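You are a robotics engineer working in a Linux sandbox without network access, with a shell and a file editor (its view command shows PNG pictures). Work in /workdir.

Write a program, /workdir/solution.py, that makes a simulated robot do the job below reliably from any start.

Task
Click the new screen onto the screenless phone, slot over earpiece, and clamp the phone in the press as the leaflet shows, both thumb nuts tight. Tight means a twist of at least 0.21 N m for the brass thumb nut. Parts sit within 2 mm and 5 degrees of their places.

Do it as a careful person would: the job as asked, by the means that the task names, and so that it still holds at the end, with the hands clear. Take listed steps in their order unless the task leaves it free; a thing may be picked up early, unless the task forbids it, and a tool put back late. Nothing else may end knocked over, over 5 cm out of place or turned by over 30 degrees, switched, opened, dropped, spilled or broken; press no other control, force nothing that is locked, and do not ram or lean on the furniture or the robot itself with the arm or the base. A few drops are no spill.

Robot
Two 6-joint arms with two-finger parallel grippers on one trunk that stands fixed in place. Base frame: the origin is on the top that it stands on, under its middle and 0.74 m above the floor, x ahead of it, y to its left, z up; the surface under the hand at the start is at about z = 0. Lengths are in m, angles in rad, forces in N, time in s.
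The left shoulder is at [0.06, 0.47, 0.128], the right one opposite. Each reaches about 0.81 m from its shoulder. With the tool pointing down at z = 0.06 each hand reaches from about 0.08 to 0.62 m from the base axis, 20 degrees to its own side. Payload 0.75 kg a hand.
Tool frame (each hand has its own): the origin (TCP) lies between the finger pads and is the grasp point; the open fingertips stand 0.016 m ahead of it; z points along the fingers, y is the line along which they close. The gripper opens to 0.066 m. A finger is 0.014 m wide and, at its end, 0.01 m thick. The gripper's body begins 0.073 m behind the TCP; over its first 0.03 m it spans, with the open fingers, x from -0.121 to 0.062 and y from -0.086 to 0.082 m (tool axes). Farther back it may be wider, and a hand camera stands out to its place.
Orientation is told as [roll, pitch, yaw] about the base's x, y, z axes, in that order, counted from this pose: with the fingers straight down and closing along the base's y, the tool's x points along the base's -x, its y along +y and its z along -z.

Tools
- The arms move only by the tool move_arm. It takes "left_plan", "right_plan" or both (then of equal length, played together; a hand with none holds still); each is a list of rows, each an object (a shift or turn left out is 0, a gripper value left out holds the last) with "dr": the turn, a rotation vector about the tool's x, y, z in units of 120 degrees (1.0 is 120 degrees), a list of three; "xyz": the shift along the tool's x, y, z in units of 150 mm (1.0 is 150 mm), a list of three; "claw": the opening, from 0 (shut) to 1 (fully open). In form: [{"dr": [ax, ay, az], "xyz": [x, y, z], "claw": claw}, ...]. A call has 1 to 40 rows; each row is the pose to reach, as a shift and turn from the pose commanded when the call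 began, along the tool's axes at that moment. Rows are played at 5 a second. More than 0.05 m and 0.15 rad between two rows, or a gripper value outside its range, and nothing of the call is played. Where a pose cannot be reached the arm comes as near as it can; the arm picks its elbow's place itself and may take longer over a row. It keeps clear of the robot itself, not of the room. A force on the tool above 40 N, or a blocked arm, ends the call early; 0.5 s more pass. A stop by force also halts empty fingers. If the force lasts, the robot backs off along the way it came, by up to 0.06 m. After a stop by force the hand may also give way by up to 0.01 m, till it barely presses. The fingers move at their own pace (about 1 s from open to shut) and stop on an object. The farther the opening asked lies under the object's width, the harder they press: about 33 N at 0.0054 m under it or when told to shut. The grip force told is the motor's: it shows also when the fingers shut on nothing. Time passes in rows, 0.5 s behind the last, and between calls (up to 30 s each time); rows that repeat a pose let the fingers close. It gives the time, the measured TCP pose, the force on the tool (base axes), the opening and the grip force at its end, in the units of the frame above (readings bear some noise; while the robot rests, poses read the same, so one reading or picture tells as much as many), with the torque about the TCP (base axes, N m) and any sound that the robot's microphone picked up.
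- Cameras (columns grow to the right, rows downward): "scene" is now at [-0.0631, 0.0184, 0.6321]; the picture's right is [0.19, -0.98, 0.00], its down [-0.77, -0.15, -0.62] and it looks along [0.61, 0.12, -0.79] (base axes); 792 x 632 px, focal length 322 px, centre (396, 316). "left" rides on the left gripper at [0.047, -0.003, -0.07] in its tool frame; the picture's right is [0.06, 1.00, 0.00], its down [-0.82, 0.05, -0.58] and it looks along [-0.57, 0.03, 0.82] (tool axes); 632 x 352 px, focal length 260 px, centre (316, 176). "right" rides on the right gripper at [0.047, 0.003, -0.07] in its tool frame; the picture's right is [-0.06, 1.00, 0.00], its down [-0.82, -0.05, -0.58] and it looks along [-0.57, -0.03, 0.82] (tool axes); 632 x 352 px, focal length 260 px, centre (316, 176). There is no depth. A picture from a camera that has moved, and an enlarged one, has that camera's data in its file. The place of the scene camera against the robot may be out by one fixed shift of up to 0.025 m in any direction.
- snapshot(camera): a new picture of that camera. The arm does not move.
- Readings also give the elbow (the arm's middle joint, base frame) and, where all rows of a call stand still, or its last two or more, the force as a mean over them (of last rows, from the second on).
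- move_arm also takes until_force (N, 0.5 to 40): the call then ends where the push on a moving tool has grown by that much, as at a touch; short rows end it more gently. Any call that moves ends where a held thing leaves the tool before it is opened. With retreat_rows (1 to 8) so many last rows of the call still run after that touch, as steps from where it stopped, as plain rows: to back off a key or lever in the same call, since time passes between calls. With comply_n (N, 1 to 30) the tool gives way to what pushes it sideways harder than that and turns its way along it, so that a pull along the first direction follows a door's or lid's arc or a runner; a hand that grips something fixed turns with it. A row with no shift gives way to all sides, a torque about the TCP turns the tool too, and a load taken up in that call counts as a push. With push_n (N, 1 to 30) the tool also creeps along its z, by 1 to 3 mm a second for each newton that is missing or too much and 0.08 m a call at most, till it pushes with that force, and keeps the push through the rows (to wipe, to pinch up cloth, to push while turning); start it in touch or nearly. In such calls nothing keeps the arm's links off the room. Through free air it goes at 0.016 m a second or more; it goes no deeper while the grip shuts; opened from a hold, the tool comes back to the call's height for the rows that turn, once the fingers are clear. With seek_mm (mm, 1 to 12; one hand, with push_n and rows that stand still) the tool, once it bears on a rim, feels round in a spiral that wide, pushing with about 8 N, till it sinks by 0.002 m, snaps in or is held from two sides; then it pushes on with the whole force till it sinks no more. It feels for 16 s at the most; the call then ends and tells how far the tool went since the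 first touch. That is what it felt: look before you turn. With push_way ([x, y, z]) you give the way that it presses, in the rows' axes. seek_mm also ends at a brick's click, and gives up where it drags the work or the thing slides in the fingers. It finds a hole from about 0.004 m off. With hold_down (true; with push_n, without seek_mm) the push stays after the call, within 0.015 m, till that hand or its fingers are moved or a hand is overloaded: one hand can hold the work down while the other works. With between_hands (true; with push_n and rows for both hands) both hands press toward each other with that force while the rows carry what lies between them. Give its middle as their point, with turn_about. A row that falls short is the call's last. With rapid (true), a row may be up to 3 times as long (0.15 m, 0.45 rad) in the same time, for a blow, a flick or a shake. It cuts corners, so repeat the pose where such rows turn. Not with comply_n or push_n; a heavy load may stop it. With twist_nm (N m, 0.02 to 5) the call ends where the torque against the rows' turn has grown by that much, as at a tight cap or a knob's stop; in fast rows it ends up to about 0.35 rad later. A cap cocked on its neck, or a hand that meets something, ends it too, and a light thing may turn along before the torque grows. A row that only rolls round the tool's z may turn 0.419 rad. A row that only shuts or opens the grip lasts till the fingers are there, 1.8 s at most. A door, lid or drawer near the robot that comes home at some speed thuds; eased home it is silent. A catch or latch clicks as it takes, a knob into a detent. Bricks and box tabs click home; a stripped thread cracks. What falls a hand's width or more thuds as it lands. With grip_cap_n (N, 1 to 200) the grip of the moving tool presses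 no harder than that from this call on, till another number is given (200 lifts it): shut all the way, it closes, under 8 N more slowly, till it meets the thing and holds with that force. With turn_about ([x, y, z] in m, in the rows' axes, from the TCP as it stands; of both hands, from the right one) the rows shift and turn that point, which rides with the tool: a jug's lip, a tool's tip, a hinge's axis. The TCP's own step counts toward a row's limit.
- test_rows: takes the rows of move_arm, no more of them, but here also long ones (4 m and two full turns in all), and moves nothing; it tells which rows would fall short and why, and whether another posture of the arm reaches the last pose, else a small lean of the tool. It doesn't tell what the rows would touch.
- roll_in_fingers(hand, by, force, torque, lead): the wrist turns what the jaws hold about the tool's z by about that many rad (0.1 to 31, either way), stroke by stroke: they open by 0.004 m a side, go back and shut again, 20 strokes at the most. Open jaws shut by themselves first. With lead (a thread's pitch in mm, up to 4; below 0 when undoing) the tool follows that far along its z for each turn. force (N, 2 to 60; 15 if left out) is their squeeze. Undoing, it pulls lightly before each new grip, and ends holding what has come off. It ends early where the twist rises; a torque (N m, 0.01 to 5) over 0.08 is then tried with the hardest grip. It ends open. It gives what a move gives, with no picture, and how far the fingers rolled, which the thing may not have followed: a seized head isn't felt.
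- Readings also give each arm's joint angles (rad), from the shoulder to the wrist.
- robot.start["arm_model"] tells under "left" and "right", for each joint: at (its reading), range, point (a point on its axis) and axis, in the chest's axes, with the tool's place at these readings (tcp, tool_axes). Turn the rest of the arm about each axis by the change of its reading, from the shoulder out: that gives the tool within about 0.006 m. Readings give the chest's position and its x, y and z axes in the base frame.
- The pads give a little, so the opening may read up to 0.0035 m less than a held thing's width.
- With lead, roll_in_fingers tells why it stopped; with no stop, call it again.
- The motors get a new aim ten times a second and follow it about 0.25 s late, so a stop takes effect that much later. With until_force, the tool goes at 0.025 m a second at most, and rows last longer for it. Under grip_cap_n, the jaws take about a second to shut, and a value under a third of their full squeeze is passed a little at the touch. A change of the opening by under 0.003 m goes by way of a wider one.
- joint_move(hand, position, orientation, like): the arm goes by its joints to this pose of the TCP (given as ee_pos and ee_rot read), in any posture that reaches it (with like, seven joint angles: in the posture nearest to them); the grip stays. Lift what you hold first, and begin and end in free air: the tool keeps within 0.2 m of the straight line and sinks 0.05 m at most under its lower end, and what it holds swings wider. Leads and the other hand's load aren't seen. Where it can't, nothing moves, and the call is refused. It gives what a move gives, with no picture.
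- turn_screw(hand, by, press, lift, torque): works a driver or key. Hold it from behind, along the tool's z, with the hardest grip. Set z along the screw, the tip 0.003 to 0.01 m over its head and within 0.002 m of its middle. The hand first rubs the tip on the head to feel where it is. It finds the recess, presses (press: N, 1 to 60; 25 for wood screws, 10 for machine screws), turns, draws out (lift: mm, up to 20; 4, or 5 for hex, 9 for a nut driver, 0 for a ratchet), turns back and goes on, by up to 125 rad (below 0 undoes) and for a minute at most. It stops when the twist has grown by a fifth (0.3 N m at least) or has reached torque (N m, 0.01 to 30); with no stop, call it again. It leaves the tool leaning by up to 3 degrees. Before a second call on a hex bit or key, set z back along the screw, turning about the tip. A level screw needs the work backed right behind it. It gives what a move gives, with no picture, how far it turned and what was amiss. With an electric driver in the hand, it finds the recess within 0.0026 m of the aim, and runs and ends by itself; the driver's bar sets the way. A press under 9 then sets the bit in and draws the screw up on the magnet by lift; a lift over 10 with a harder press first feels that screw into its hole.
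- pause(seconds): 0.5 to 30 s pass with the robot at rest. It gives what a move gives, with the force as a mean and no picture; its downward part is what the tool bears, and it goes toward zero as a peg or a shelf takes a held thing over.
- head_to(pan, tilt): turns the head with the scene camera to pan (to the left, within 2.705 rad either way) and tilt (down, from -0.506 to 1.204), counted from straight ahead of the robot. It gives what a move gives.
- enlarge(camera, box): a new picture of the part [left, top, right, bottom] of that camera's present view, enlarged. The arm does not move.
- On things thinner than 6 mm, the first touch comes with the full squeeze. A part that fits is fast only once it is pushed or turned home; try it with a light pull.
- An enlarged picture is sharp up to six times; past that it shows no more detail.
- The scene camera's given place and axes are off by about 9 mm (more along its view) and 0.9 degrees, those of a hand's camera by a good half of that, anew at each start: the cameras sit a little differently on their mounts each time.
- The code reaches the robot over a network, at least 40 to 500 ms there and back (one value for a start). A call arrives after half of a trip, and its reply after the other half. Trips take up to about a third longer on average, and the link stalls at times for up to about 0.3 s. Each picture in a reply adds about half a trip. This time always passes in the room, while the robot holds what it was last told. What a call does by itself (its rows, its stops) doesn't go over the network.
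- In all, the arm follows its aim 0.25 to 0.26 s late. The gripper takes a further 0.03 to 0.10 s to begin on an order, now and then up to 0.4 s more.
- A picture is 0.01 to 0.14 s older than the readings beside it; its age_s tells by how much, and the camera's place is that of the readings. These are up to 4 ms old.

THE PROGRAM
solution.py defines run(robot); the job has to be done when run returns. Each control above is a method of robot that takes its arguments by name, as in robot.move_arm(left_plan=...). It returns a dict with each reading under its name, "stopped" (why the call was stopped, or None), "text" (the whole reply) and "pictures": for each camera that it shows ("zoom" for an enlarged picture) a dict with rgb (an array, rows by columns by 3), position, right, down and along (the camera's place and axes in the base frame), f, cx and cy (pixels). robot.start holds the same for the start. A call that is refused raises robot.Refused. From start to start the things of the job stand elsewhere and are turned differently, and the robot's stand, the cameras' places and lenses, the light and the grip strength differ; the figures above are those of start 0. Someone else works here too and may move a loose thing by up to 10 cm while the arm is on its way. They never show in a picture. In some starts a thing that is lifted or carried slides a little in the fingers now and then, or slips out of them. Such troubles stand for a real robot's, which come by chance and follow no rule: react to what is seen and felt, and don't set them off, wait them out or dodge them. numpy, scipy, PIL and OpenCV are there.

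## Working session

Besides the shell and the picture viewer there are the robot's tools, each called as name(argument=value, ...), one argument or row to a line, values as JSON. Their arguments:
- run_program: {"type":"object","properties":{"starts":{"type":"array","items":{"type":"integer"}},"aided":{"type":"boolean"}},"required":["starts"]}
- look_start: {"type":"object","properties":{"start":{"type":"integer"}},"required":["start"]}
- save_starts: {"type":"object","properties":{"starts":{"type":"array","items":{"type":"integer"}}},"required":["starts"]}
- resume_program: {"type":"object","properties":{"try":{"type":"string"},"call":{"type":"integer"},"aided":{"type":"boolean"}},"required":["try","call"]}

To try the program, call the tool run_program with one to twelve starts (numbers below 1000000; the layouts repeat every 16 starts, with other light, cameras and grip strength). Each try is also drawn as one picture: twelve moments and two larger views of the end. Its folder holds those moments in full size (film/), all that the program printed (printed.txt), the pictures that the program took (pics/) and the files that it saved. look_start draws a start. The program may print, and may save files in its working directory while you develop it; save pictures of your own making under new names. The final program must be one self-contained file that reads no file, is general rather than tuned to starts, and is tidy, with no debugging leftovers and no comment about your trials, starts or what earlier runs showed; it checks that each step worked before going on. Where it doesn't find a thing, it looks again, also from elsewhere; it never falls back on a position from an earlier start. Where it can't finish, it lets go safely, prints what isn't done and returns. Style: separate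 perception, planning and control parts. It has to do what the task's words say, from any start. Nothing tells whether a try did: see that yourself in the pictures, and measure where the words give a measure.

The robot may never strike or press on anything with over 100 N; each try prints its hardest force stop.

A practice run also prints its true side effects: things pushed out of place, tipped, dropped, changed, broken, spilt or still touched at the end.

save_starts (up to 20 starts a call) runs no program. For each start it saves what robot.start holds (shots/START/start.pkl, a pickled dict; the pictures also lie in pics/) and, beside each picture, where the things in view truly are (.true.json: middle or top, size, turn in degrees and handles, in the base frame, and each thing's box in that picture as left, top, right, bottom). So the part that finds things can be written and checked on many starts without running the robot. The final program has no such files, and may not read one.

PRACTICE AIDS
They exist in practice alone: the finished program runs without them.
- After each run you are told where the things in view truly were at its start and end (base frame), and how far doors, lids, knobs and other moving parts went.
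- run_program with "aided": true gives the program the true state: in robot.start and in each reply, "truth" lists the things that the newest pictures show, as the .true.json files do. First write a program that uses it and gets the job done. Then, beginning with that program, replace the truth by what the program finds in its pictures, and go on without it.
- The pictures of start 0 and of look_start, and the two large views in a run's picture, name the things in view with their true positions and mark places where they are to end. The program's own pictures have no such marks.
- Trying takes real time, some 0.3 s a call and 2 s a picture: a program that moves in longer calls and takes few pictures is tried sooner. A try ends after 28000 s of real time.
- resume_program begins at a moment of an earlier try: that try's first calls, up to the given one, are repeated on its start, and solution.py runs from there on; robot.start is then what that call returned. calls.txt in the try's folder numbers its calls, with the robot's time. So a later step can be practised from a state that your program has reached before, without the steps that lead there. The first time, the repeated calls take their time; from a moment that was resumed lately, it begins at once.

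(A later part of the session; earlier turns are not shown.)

```bash
cd /workdir; ls; cat build.sh; wc -l src/*.py; diff -r src src_047
```

```text
build.sh
dev
pics
runs
shots
solution.py
src
src_029
src_031
src_035
src_036
src_038
src_040
src_044
src_045
src_046
src_047
start0
#!/bin/bash
# build.sh final | build.sh dev [RESUME tuple] [LAST] [experiment file]
cd /workdir
cat src/*.py > solution.py
if [ "$1" != final ]; then
  cat dev/debug.py >> solution.py
  echo "RESUME = ${2:-None}" >> solution.py; echo "LAST = ${3:-99}" >> solution.py
  [ -n "$4" ] && cat "$4" >> solution.py
fi
python3 -c "compile(open('/workdir/solution.py').read(),'s','exec')" && wc -l solution.py
   230 src/a_head.py
   172 src/b_shapes.py
   388 src/c_vision.py
   363 src/d_bench.py
   354 src/e_control.py
   265 src/f_plan.py
   630 src/g_job.py
  2402 total
diff -r src/g_job.py src_047/g_job.py
20,21c20
<     straight = abs(off[5]) < (1.2 if part.name == 'screen' else 3) * DEG
<     return norm(off[:2]) < 1.6 * MM and -3.5 * MM < off[2] < 2 * MM and level and straight
---
>     return norm(off[:2]) < 1.6 * MM and -3.5 * MM < off[2] < 2 * MM and level and abs(off[5]) < 3 * DEG
267,279d265
<     def slide(self, screen, seat):
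<         """Slide the screen toward its seat with shut fingers: by its middle, or by an end if it is turned."""
<         turned = abs(between(seat, screen.world)[5]) > 0.8 * DEG
<         spots = np.array([(x * MM, 0, screen.shape.top) for x in ((-42, 42) if turned else (0,))])
<         shifts = (apply(seat, spots) - apply(screen.world, spots)) * (1, 1, 0)
<         k = np.linalg.norm(shifts, axis=1).argmax()
<         arm, T = self.planner.touch(screen, spots[k, 0], 0)
<         self.hover(screen, arm, T)
<         arm.wipe(shifts[k] * (1 + 3 * MM / max(norm(shifts[k]), 1 * MM)), 2.7)
<         arm.go(raised(arm.hand.world, 30 * MM))
<         screen.local = shifted(screen.local, shifts[k] / len(spots))
<         self.look_at_placed(arm, screen, wide=True)
< 
281,284c267,270
<         """Slide a screen that lies a little off on the phone to its place."""
<         for _ in range(5):
<             on_phone = is_near(screen, seat) and abs((screen.world - seat)[2, 3]) < 4 * MM
<             if self.clicked() or sits(screen, seat) or not on_phone:
---
>         """Slide a screen that lies a little off to its place: by its middle, or by an end if it is turned."""
>         for _ in range(4):
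>             off = between(seat, screen.world)
>             if self.clicked() or sits(screen, seat) or not is_near(screen, seat) or abs(off[2]) > 4 * MM:
286c272,280
<             self.slide(screen, seat)
---
>             spots = np.array([(x * MM, 0, screen.shape.top) for x in ((-42, 42) if abs(off[5]) > 2 * DEG else (0,))])
>             shifts = (apply(seat, spots) - apply(screen.world, spots)) * (1, 1, 0)
>             k = np.linalg.norm(shifts, axis=1).argmax()
>             arm, T = self.planner.touch(screen, spots[k, 0], 0)
>             self.hover(screen, arm, T)
>             arm.wipe(shifts[k] * (1 + 3 * MM / max(norm(shifts[k]), 1 * MM)), 2.7)
>             arm.go(raised(arm.hand.world, 30 * MM))
>             screen.local = shifted(screen.local, shifts[k] / len(spots))
>             self.look_at_placed(arm, screen, wide=True)
540d533
<         """Press in the middle and at the ends. A screen that does not click then is caught on the phone's rim."""
542c535
<         for _ in range(6):
---
>         for _ in range(3):
548d540
<                 self.handler.slide(screen, level_over(self.bench.phone, HANDLING['screen'].seat))
```

```bash
cd /workdir; cat src/g_job.py
```

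```text
# =============================================================================
# The job
# =============================================================================

def offset_from(seat, part):
    """How a part lies against the nearest of the poses that are as good as its seat."""
    return min((between(T, part.world) for T in alike(part, seat)), key=lambda off: abs(off[5]))


def is_near(part, seat):
    off = offset_from(seat, part)
    return norm(off[:2]) < 10 * MM and norm(off[3:]) < 15 * DEG


def sits(part, seat):
    off = offset_from(seat, part)
    if not part.shape.symmetry:
        return norm(off[:2]) < 1.6 * MM and -10 * MM < off[2] < 2 * MM and norm(off[3:5]) < 8 * DEG
    level = norm(off[3:5] * (0.6 if is_slab(part) else 1, 1)) < 2 * DEG
    straight = abs(off[5]) < (1.2 if part.name == 'screen' else 3) * DEG
    return norm(off[:2]) < 1.6 * MM and -3.5 * MM < off[2] < 2 * MM and level and straight


class Handler:
    """Picks parts up and puts them down, with one arm at a time."""

    ATTEMPTS = 16
    CARRY_HEIGHT = 48 * MM
    SPOTS = [(0.3, 0.3), (0.3, -0.3), (0.14, 0.2), (0.14, -0.2), (0.44, 0.16), (0.44, -0.16), (0.24, 0.0),
             (0.44, 0.44), (0.44, -0.44), (0.0, 0.24), (0.0, -0.24)]

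    def __init__(self, arms, bench, planner, clicked):
        self.arms, self.bench, self.planner, self.clicked = arms, bench, planner, clicked

    def make_room_for(self, arm):
        for other in self.arms:
            if other is not arm:
                other.park()

    def locate(self, part):
        """Find a part anew: with the arms out of the way, else from above its last place, else all over the bench."""
        bench = self.bench
        self.make_room_for(None)
        bench.new_overview()
        if bench.find(part, fallen=True):
            return
        for x, y in [part.world[:2, 3]] + self.SPOTS:
            for arm, place in self.planner.lookouts(x, y):
                self.make_room_for(arm)
                arm.travel(place, claw=1.0)
                if bench.find(part, arm.picture(), (x - 0.13, x + 0.13, y - 0.13, y + 0.13), fallen=True):
                    return
        raise Trouble('the %s is not to be seen' % part.name)

    # ----- picking up -----

    def look_at_loose(self, arm, part, wide):
        demand(self.bench.sight_part(arm, part, wide), 'the %s is not where it was' % part.name)

    def pick(self, part, move):
        arm = move.arm
        part.local = move.source
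        over = (22 * MM if is_upset(part) else part.shape.top - apply(move.grasp, TIP_CORNERS)[:, 2].min()) + 7 * MM
        across = (part.world @ move.grasp)[:3, 1]
        along = np.cross(across, (0, 0, 1)) / np.hypot(*across[:2])
        up = np.cross(along, across)

        def target(height):
            return shifted(part.world @ move.grasp, height * up)

        def bring_to(height, sideways, upward, tries):
            scales = np.array([along * (0.3 if part.shape.symmetry else 1), across, up * sideways / upward])

            def miss(q):
                T = arm.true_pose(q)
                turn = between(target(0), T)[3:]
                return np.r_[scales @ apply(T - target(height), FINGER_TIP), turn * (0.11, 0.04, 0.04)]
            arm.settle(miss, lambda m: np.abs(m).max() < sideways, tries)

        self.make_room_for(arm)
        arm.travel(raised(target(0), (38 if is_upset(part) else 60) * MM), claw=opening_for(part) / FULL_GAP)
        self.look_at_loose(arm, part, wide=True)
        arm.go(target(over))
        self.look_at_loose(arm, part, wide=False)
        bring_to(over, max((opening_for(part) - part.shape.width) / 2 - 2.2 * MM, 1.3 * MM) / 1.5, 4 * MM, 5)
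        last = 1.5 * MM * move.scrapes
        arm.go(target(last), stride=5 * MM)
        demand((arm.hand.world - target(last))[2, 3] < 4.5 * MM, 'the fingers find no room beside the %s' % part.name)
        bring_to(last, 1.8 * MM, (1.5 if move.scrapes else 1) * MM, 3)
        if move.scrapes:
            arm.sink((arm.hand.world - target(0))[2, 3] + 2 * MM, rest=False)
            arm.ease(8)
        arm.grip(0)
        demand(self.holds(arm, part), 'the fingers missed the %s' % part.name)
        part.attach(arm.hand)
        arm.load = HANDLING[part.name].weight

    @staticmethod
    def holds(arm, part):
        return -5 * MM < arm.gap - part.shape.width < 2 * MM

    @staticmethod
    def overhang(part):
        """How far the fingertips reach below a held part."""
        return -apply(inv(part.local), TIP_CORNERS)[:, 2].min()

    def carry(self, arm, part, *places):
        """Take a held part by way of poses: low over the bench, and above the studs."""
        points = np.vstack([apply(part.local, cloud(part.shape, 15 * MM)), FINGER_TIP, *arm.hand.shape.corners])

        def lack(T):
            x, y, z = apply(inv(self.bench.press.world) @ T, points).T
            away = np.hypot(np.maximum(np.abs(x) - STUD_X, 0), y)
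            return (np.clip(STUD_TOP + 50 * MM - away, self.CARRY_HEIGHT, STUD_TOP + 14 * MM) - z).max()

        arm.travel(*(place @ inv(part.local) for place in places), lack=lack)

    # ----- putting down -----

    def look_at_held(self, arm, part, wide=False):
        demand(self.holds(arm, part), 'the %s slipped' % part.name)
        demand(self.bench.sight_stack(arm, part, wide), 'the %s is not to be seen in the hand' % part.name)

    def look_at_placed(self, arm, part, wide=False):
        demand(self.bench.sight_stack(arm, part, wide), 'the %s is not to be seen in the press' % part.name)

    def bring_over(self, arm, part, entry):
        """Bring a held part over its place in the press. The grip is checked before the part passes the studs."""
        def hand(height, beside=0.0):
            return shifted(entry(), (beside, 0, height)) @ inv(part.local)

        if norm(between(entry(), part.world) * (1, 1, 0, 0.05, 0.05, 0.05)) < 15 * MM:
            arm.go(raised(arm.hand.world, max(entry()[2, 3] - part.world[2, 3], 0) + 8 * MM))
        else:
            self.carry(arm, part, *self.planner.staging(arm, part, raised(entry(), max(55 * MM - entry()[2, 3], 0))))
            demand(self.holds(arm, part) and self.bench.sight_held(arm, part), 'the %s slipped' % part.name)
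            arm.go(hand(14 * MM, (part.world - entry())[0, 3]), hand(14 * MM))
        self.look_at_held(arm, part, wide=True)
        arm.go(hand(4 * MM))

    def line_up(self, arm, part, entry):
        """Hold the part a little above its entry, so that sinking by the shoulder brings it there."""
        ends = np.array([[-0.42, 0, 0], [0.42, 0, 0]]) * part.shape.length * (part.shape.symmetry > 0)

        def miss(q):
            held = arm.true_pose(q) @ part.local
            above = held[2, 3] - entry()[2, 3]
            off = apply(arm.true_pose(arm.by_shoulder(q, -above)) @ part.local, ends) - apply(entry(), ends)
            return np.r_[off[:, :2].ravel(), 0.3 * (above - 4 * MM), 0.03 * held[:2, 2]]

        def within(share):
            return lambda m: max(norm(m[:2]), norm(m[2:4]), *np.abs(m[4:])) < share * HANDLING[part.name].play

        for lap in range(4):
            arm.settle(miss, within(1.0 if lap else 1.3), 6)
            self.look_at_held(arm, part)
            if within(1.15 + 0.1 * lap)(miss(arm.q)):
                return
        demand(within(2)(miss(arm.q)), 'the %s does not line up' % part.name)

    def enter(self, arm, part, entry, end):
        """Start a held part into its guide, if it has one, toward the pose end(). After a miss, aim against it."""
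        ends, lead = [[-0.42 * part.shape.length, 0, 0], [0.42 * part.shape.length, 0, 0]], np.zeros(3)
        guided = (entry() - end())[2, 3] > 3 * MM
        for attempt in range(4):
            self.line_up(arm, part, lambda: shifted(entry(), lead))
            misses = []
            for most in (12 * MM, 5 * MM) if guided else (12 * MM,):
                arm.sink(min(part.world[2, 3] - end()[2, 3] + 0.5 * MM, most))
                if guided:
                    self.look_at_held(arm, part)
                misses.append((part.world - entry())[:3, 3] * (1, 1, 0))
                if guided and apply(part.world, ends)[:, 2].max() < entry()[2, 3] - 1.5 * MM:
                    return
            if not guided and norm(misses[0]) < (1.2 + 0.3 * attempt ** 2) * MM:
                return
            lead = np.clip(lead - (0.6 if guided else 0.3) * misses[0], -1 * MM, 1 * MM)
            arm.go(shifted(entry(), lead + (0, 0, 4 * MM)) @ inv(part.local))
        raise Trouble('the %s does not go in' % part.name)

    def slide_down(self, arm, part, end):
        """Lower a part along its guide. Where it binds, set it straight and go on."""
        def miss(q):
            off = between(end(), arm.true_pose(q) @ part.local)
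            return np.r_[off[:2], 0.05 * off[3:]]

        for attempt in range(4):
            if part.world[2, 3] < end()[2, 3] + 2.5 * MM:
                return
            if attempt:
                arm.follow([arm.q], 30 * MM)
                self.look_at_held(arm, part)
                arm.settle(miss, lambda m: np.abs(m).max() < 0.6 * MM, 3)
            arm.go(raised(end(), -0.5 * MM) @ inv(part.local), stride=6 * MM)

    @staticmethod
    def let_go(arm, part):
        part.attach(None)
        arm.grip(arm.gap + 7 * MM)
        arm.load = 0.0
        arm.go(raised(arm.hand.world, 35 * MM))

    def place(self, arm, part, seat):
        """Put a held part in the press, as far down as the fingertips can follow it."""
        sizes = HANDLING[part.name]

        def no_lower_than(height):
            return raised(seat(), max(height, sizes.ledge + 1 * MM + self.overhang(part)) - sizes.seat)

        entry, end = partial(no_lower_than, sizes.entry), partial(no_lower_than, sizes.seat)
        self.bring_over(arm, part, entry)
        self.enter(arm, part, entry, end)
        self.slide_down(arm, part, end)
        self.let_go(arm, part)
        part.local = raised(part.local, max(sizes.seat - part.world[2, 3], -10 * MM))
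        self.look_at_placed(arm, part)

    def set_down(self, arm, part, place):
        """Lay a held part on the bench."""
        place = raised(place, max(-apply(place @ inv(part.local), TIP_CORNERS)[:, 2].min(), -2 * MM))
        self.carry(arm, part, raised(place, 15 * MM))
        arm.go(place @ inv(part.local), stride=4 * MM)
        self.let_go(arm, part)

    def back_out(self, part, source):
        """After a trouble: put the part back if it is still held, and leave the hands empty."""
        for arm in self.arms:
            if part.rides_on(arm.hand) and arm.gap > 10 * MM:
                try:
                    self.set_down(arm, part, source)
                except Trouble as trouble:
                    print('While putting the %s back: %s.' % (part.name, trouble))
        self.bench.forget(part)
        for arm in self.arms:
            arm.load = 0.0
            if not arm.parked:
                arm.grip(max(opening_for(part), arm.gap))

    # ----- pressing -----

    def hover(self, part, arm, T):
        """Bring shut fingers just over the pose T, in which they touch a part in the press."""
        self.make_room_for(arm)
        arm.travel(raised(T, 15 * MM), claw=0.0)
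        self.look_at_placed(arm, part)
        arm.go(raised(T, 3 * MM))
        arm.settle(lambda q: (arm.true_pose(q) - T)[:2, 3], lambda m: norm(m) < 3 * MM, 2)

    def press_on(self, part, along, done):
        """Press on a part in the press with shut fingers, and then harder unless done() holds."""
        arm, T = self.planner.touch(part, along, 0)
        self.hover(part, arm, T)
        for depth in (10 * MM, 13 * MM):
            arm.sink(depth, rest=False)
            if done():
                break
        arm.go(raised(T, 30 * MM))
        self.look_at_placed(arm, part)

    def press_home(self, part, seat):
        """Press on the higher end of a slab that hangs on the studs."""
        for gently in (True, False):
            if sits(part, seat) or norm((part.world - seat)[:2, 3]) > 3 * MM or part.world[2, 3] > STUD_TOP - 5 * MM:
                return
            self.press_on(part, 45 * MM * np.clip(part.world[2, 0] / (2 * DEG), -1, 1), lambda: gently)

    def slide(self, screen, seat):
        """Slide the screen toward its seat with shut fingers: by its middle, or by an end if it is turned."""
        turned = abs(between(seat, screen.world)[5]) > 0.8 * DEG
        spots = np.array([(x * MM, 0, screen.shape.top) for x in ((-42, 42) if turned else (0,))])
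        shifts = (apply(seat, spots) - apply(screen.world, spots)) * (1, 1, 0)
        k = np.linalg.norm(shifts, axis=1).argmax()
        arm, T = self.planner.touch(screen, spots[k, 0], 0)
        self.hover(screen, arm, T)
        arm.wipe(shifts[k] * (1 + 3 * MM / max(norm(shifts[k]), 1 * MM)), 2.7)
        arm.go(raised(arm.hand.world, 30 * MM))
        screen.local = shifted(screen.local, shifts[k] / len(spots))
        self.look_at_placed(arm, screen, wide=True)

    def slide_home(self, screen, seat):
        """Slide a screen that lies a little off on the phone to its place."""
        for _ in range(5):
            on_phone = is_near(screen, seat) and abs((screen.world - seat)[2, 3]) < 4 * MM
            if self.clicked() or sits(screen, seat) or not on_phone:
                return
            self.slide(screen, seat)

    def see_home(self, part, seat):
        """Help a part that is nearly in its place. Tells whether it sits then."""
        if is_slab(part):
            self.press_home(part, seat)
        elif part is self.bench.screen:
            self.slide_home(part, seat)
        return sits(part, seat) or (part is self.bench.screen and self.clicked())

    # ----- parts that have gone astray -----

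    def inspect(self, part, seat):
        """Take a close look at a part that has been found anew."""
        arm, T = self.planner.touch(part, 0, 0)
        self.make_room_for(arm)
        arm.travel(raised(T, 40 * MM), claw=opening_for(part) / FULL_GAP)
        seen = self.bench.sight_fallen(arm, part)
        demand(seen or not is_near(part, seat), 'the %s is not to be seen in the press' % part.name)

    def drag(self, part, arm, T, shift):
        """Drag a part by pressing on its middle with shut fingers."""
        self.make_room_for(arm)
        arm.travel(raised(T, 25 * MM), claw=0.0)
        arm.go(raised(T, 3 * MM + 10 * MM * tilt_of(part.world)))
        arm.wipe(shift * (1 + 12 * MM / norm(shift)), 2.5 + HANDLING[part.name].weight)
        arm.go(raised(arm.hand.world, 30 * MM))

    # ----- whole moves -----

    def put_aside(self, part, move):
        demand(move is not None, 'the %s is out of reach' % part.name)
        self.pick(part, move)
        self.set_down(move.arm, part, move.goal)

    def attempt(self, part, seat, missed):
        """One try at bringing a part to its seat, or into a state from which it gets there. Tells whether it sits."""
        goals = alike(part, seat())
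        move = None if is_upset(part) else self.planner.best(part, goals, avoid=missed)
        hard = move is None or len(missed) >= (1 if tilt_of(part.world) > 2 * DEG else 2)
        stuck = hard and part.shape.symmetry and not self.lies_well(part, move)
        drag = self.planner.drag(part, goals) if stuck else None
        if drag is not None:
            missed.clear()
            self.drag(part, *drag)
        elif move is not None:
            missed.append(move.source @ move.grasp)
            self.pick(part, move)
            missed.clear()
            turn = inv(seat()) @ move.goal
            self.place(move.arm, part, lambda: seat() @ turn)
            return self.see_home(part, seat())
        else:
            self.put_aside(part, self.planner.tipping(part) if is_upset(part) else self.planner.relay(part, goals))
        self.bench.forget(part)
        return False

    def lies_well(self, part, move):
        """Whether a part can be taken as it lies, though no arm reaches both it and its seat."""
        return move is None and self.planner.best(part, [part.world]) is not None and tilt_of(part.world) < 2 * DEG

    def install(self, part, seat):
        """Bring a part to the pose seat(). After a trouble, begin again from wherever it has got to."""
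        missed = []
        for _ in range(self.ATTEMPTS):
            lost = part not in self.bench.known
            if lost:
                self.locate(part)
            source = part.world
            try:
                if lost:
                    self.inspect(part, seat())
                if self.see_home(part, seat()) or self.attempt(part, seat, missed):
                    self.bench.stack.append(part)
                    return
            except Trouble as trouble:
                print('Trying again: %s.' % trouble)
                self.back_out(part, source)
        raise Trouble('the %s does not come to its place' % part.name)


class Turner:
    """Runs the nuts down their studs and tightens them, by strokes of the wrist."""

    STROKE, STEP, FINE_STEP = 4.7, 0.27, 0.08
    LAPS = 2 * [1.2] + [0.4] + 21 * [0.8] + 20 * [1.6]
    WRIST_STIFFNESS, WRIST_PLAY = 8.5, 0.006
    BEARING, TIGHT, FIRM = 0.17, 0.28, 0.345
    ROOM, SEEN_DOWN = 0.6 * MM, 2.5 * MM
    OPENING = 38 * MM

    def __init__(self, bench, planner, handler):
        self.bench, self.planner, self.handler, self.clicked = bench, planner, handler, handler.clicked

    def on_stud(self, k, height):
        return level_over(self.bench.press, height) @ pose((k * STUD_X, 0, 0))

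    def stand_upright(self, nut, height):
        nut.local = self.on_stud(np.sign(apply(inv(self.bench.press.world), nut.world[:3, 3])[0]), height)

    def seen_height(self, arm, nut):
        """How high the pictures show a nut above the plate."""
        counted = nut.local
        for _ in range(3):
            if self.bench.sight_nut(arm, nut):
                height, nut.local = nut.world[2, 3] - PLATE_TOP, counted
                return height
            arm.go(raised(arm.hand.world, 12 * MM) @ pose(turn=(0, 0, 0.4)))
        raise Trouble('a nut is not on its stud')

    def centre_on(self, arm, nut, tolerance):
        """Set the wrist's own axis on the nut's, however the wrist is rolled."""
        goal = apply(self.planner.turner(nut)[1], (0, 0, 13 * MM))

        def miss(q):
            T = arm.true_pose(q * (np.arange(6) != ROLL))
            return np.r_[(apply(T, (0, 0, 13 * MM)) - goal) * (1, 1, 0.5), 0.04 * T[:2, 2]]

        arm.settle(miss, lambda m: np.abs(m).max() < tolerance, 4)

    def go_to(self, nut, look):
        """Bring open fingers round a nut on its stud."""
        arm, T = self.planner.turner(nut)
        if norm((arm.hand.world - T)[:3, 3]) > 5 * MM:
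            self.handler.make_room_for(arm)
            arm.travel(raised(T, 25 * MM), claw=40 * MM / FULL_GAP)
            if look:
                self.seen_height(arm, nut)
            arm.go(raised(T, 20 * MM), T, stride=7 * MM)
        self.centre_on(arm, nut, 0.9 * MM)
        return arm

    def take_hold(self, arm, nut):
        arm.grip(0)
        demand(self.handler.holds(arm, nut), 'the fingers missed a nut')

    def twist(self, arm):
        """The twist on the nut, from the wrist's reading and from how far it trails its aim."""
        return (arm.reply[arm.side + '_torque'][2] + self.WRIST_STIFFNESS * (arm.roll_lag - self.WRIST_PLAY)) / 2

    def spin(self, arm, nut, angle):
        """Turn a free nut, clockwise or back. Tells whether it ran all the way."""
        count = int(np.ceil(abs(angle) / self.STROKE))
        end, free = angle / count / 2, True
        for _ in range(count):
            if free:
                arm.roll_to(-end, self.OPENING)
                self.centre_on(arm, nut, 1.3 * MM)
                self.take_hold(arm, nut)
                free = arm.roll_to(end, twist_nm=0.2 if angle > 0 else 0.7)
                nut.local = raised(nut.local, -(arm.wound + end) * THREAD_LEAD)
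        arm.roll_to(0, self.OPENING)
        return free

    def run_down(self, nut):
        """Run a nut that lies on its thread down until it is just short of the plate."""
        start = HANDLING['nut'].seat
        self.stand_upright(nut, start if nut.world[2, 3] > start - 2 * MM else nut.world[2, 3])
        for lap in range(4):
            arm = self.go_to(nut, look=not lap)
            free = self.spin(arm, nut, max(nut.world[2, 3] - PLATE_TOP - self.ROOM, 0.1 * MM) / THREAD_LEAD)
            height = self.seen_height(arm, nut)
            if height < self.SEEN_DOWN:
                self.stand_upright(nut, PLATE_TOP + self.ROOM)
                return
            self.stand_upright(nut, PLATE_TOP + height - 1.2 * MM)
            if not free:
                self.spin(self.go_to(nut, look=False), nut, -np.pi)
        raise Trouble('a nut does not run down')

    def turn_on(self, nut, angle, look):
        """Turn a nut on in steps, fine ones once it bears, and no further if the screen pops. Gives the last twist."""
        arm = self.go_to(nut, look)
        aim, twist, most = -angle / 2, 0.0, 0.0
        arm.roll_to(aim)
        self.take_hold(arm, nut)
        held = self.clicked()
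        while most < self.FIRM and aim < angle / 2 + (0.5 if most > self.BEARING else -0.1) and self.clicked() >= held:
            aim += self.FINE_STEP if most > self.BEARING else min(self.STEP, angle / 2 - aim)
            arm.roll_to(aim)
            twist = self.twist(arm)
            most = max(most, twist)
        if most > self.BEARING:
            arm.roll_to(arm.wound)
        arm.grip(self.OPENING)
        return twist

    def tighten(self, nuts):
        """Turn the nuts by turns until each withstands the twist after the other. Gives their last twists.

        A nut that gets ahead tips the plate, and the screen pops. Then the other one catches up first.
        """
        nut, ahead, tight, look = nuts[0], None, [], False
        for visit, lap in enumerate(self.LAPS):
            held = self.clicked()
            try:
                twist = self.turn_on(nut, lap, look or visit % 16 > 13)
                tight, look = tight + [twist] if twist > self.TIGHT else [], False
            except Trouble as trouble:
                print('Trying again: %s.' % trouble)
                self.handler.make_room_for(None)
                tight, look = [], True
            if len(tight) == 3:
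                return tight[1:]
            ahead = None if self.clicked() or tight else nut if held else ahead
            nut = next(other for other in nuts if other is not (ahead or nut))
        raise Trouble('a nut does not come tight')

    def loosen(self, nuts):
        for nut in 2 * nuts:
            self.spin(self.go_to(nut, look=False), nut, -1.2)


class Job:
    """The steps of the leaflet."""

    def __init__(self, robot):
        self.robot, self.sounds = robot, []
        self.arms = [Arm(robot, side, self.sounds) for side in ('left', 'right')]
        self.bench = Bench(robot, self.arms)
        self.planner = Planner(self.bench, self.arms)
        self.handler = Handler(self.arms, self.bench, self.planner, self.clicked)
        self.turner = Turner(self.bench, self.planner, self.handler)

    def get_ready(self):
        bench = self.bench
        self.handler.make_room_for(None)
        bench.survey()
        x, y = bench.press.world[:2, 3]
        for arm, beside, height in [(self.arms[0], 0.13, 0.16), (self.arms[1], -0.13, 0.16), (self.arms[0], 0.09, 0.2)]:
            self.handler.make_room_for(arm)
            arm.travel(flat(x, y + beside, height, -np.sign(beside) * np.pi / 2) @ DOWN)
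            if bench.align_with_arm(arm):
                return
        raise Trouble('the hand cameras do not find the press')

    def lay_on(self, part, below, turn=0.0):
        self.handler.install(part, lambda: level_over(below, HANDLING[part.name].seat) @ flat(0, 0, 0, turn))

    def fit_mould(self):
        self.lay_on(self.bench.mould, self.bench.press)

    def fit_phone(self):
        """The earpiece goes to the left, as on the leaflet."""
        mould = self.bench.mould
        self.lay_on(self.bench.phone, mould, 0 if np.sin(yaw_of(mould.world)) < 0 else np.pi)

    def lay_screen(self):
        self.lay_on(self.bench.screen, self.bench.phone)

    def clicked(self):
        return [sound for sound in self.sounds if sound in ('snap', 'pop')][-1:] == ['snap']

    def click_screen(self):
        """Press in the middle and at the ends. A screen that does not click then is caught on the phone's rim."""
        screen = self.bench.screen
        for _ in range(6):
            try:
                for along in (0, 35 * MM, -35 * MM):
                    self.handler.press_on(screen, along, self.clicked)
                    if self.clicked():
                        return
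                self.handler.slide(screen, level_over(self.bench.phone, HANDLING['screen'].seat))
            except Trouble as trouble:
                print('While pressing on the screen: %s.' % trouble)
            if self.clicked():
                return
            print('Trying again: the screen does not click.')
            self.bench.forget(screen)
            self.lay_screen()
        raise Trouble('the screen does not click')

    def fit_pad(self):
        self.lay_on(self.bench.pad, self.bench.press)

    def fit_plate(self):
        self.lay_on(self.bench.plate, self.bench.press)

    def pair_nuts(self):
        """Each nut with the stud that it is brought to most easily."""
        for nut in self.bench.nuts:
            if nut not in self.bench.known:
                self.handler.locate(nut)

        def cost(nut, k):
            move = self.planner.best(nut, alike(nut, self.turner.on_stud(k, HANDLING['nut'].seat)))
            return 20 if move is None else move.cost

        return min((list(zip(self.bench.nuts, sides)) for sides in ((1, -1), (-1, 1))),
                   key=lambda pairs: sum(cost(*pair) for pair in pairs))

    def fit_nut(self, nut, k):
        for _ in range(3):
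            self.handler.install(nut, lambda: self.turner.on_stud(k, HANDLING['nut'].seat))
            try:
                return self.turner.run_down(nut)
            except Trouble as trouble:
                print('Trying again: %s.' % trouble)
                self.handler.back_out(nut, nut.world)
        raise Trouble('a nut does not run down')

    def fit_nuts(self):
        for nut, k in self.pair_nuts():
            self.fit_nut(nut, k)

    def tighten_nuts(self):
        """Uneven pressure can unclick the screen. Then it is pressed on anew."""
        nuts = [body for body in reversed(self.bench.stack) if body in self.bench.nuts]
        twists = self.turner.tighten(nuts)
        for _ in range(2):
            if not self.clicked():
                print('Trying again: the screen has come loose.')
                self.turner.loosen(nuts)
                twists = self.turner.tighten(nuts[::-1])
        demand(self.clicked(), 'the screen has come loose')
        print('The screen is on and clamped. The nuts withstood %.2f and %.2f N m.' % tuple(twists))

    def steps(self):
        return [('look at the bench', self.get_ready), ('put the mould on the studs', self.fit_mould),
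                ('lay the phone in the mould', self.fit_phone), ('lay the screen on the phone', self.lay_screen),
                ('click the screen on', self.click_screen), ('lay the pad on', self.fit_pad),
                ('lay the plate on', self.fit_plate), ('run the nuts down', self.fit_nuts),
                ('tighten the nuts', self.tighten_nuts)]

    def withdraw(self):
        """Open the fingers and take the hands away."""
        for arm in self.arms:
            try:
                if not arm.parked:
                    arm.grip(max(arm.gap + 7 * MM, 40 * MM))
                arm.park()
            except Trouble as trouble:
                print('While withdrawing: %s.' % trouble)


def run(robot):
    job = Job(robot)
    steps = job.steps()
    for k, (_, step) in enumerate(steps):
        try:
            step()
        except (Trouble, robot.Refused) as trouble:
            print('Stopped: %s. Not done: %s.' % (trouble, ', '.join(name for name, _ in steps[k:])))
            break
    job.withdraw()
```

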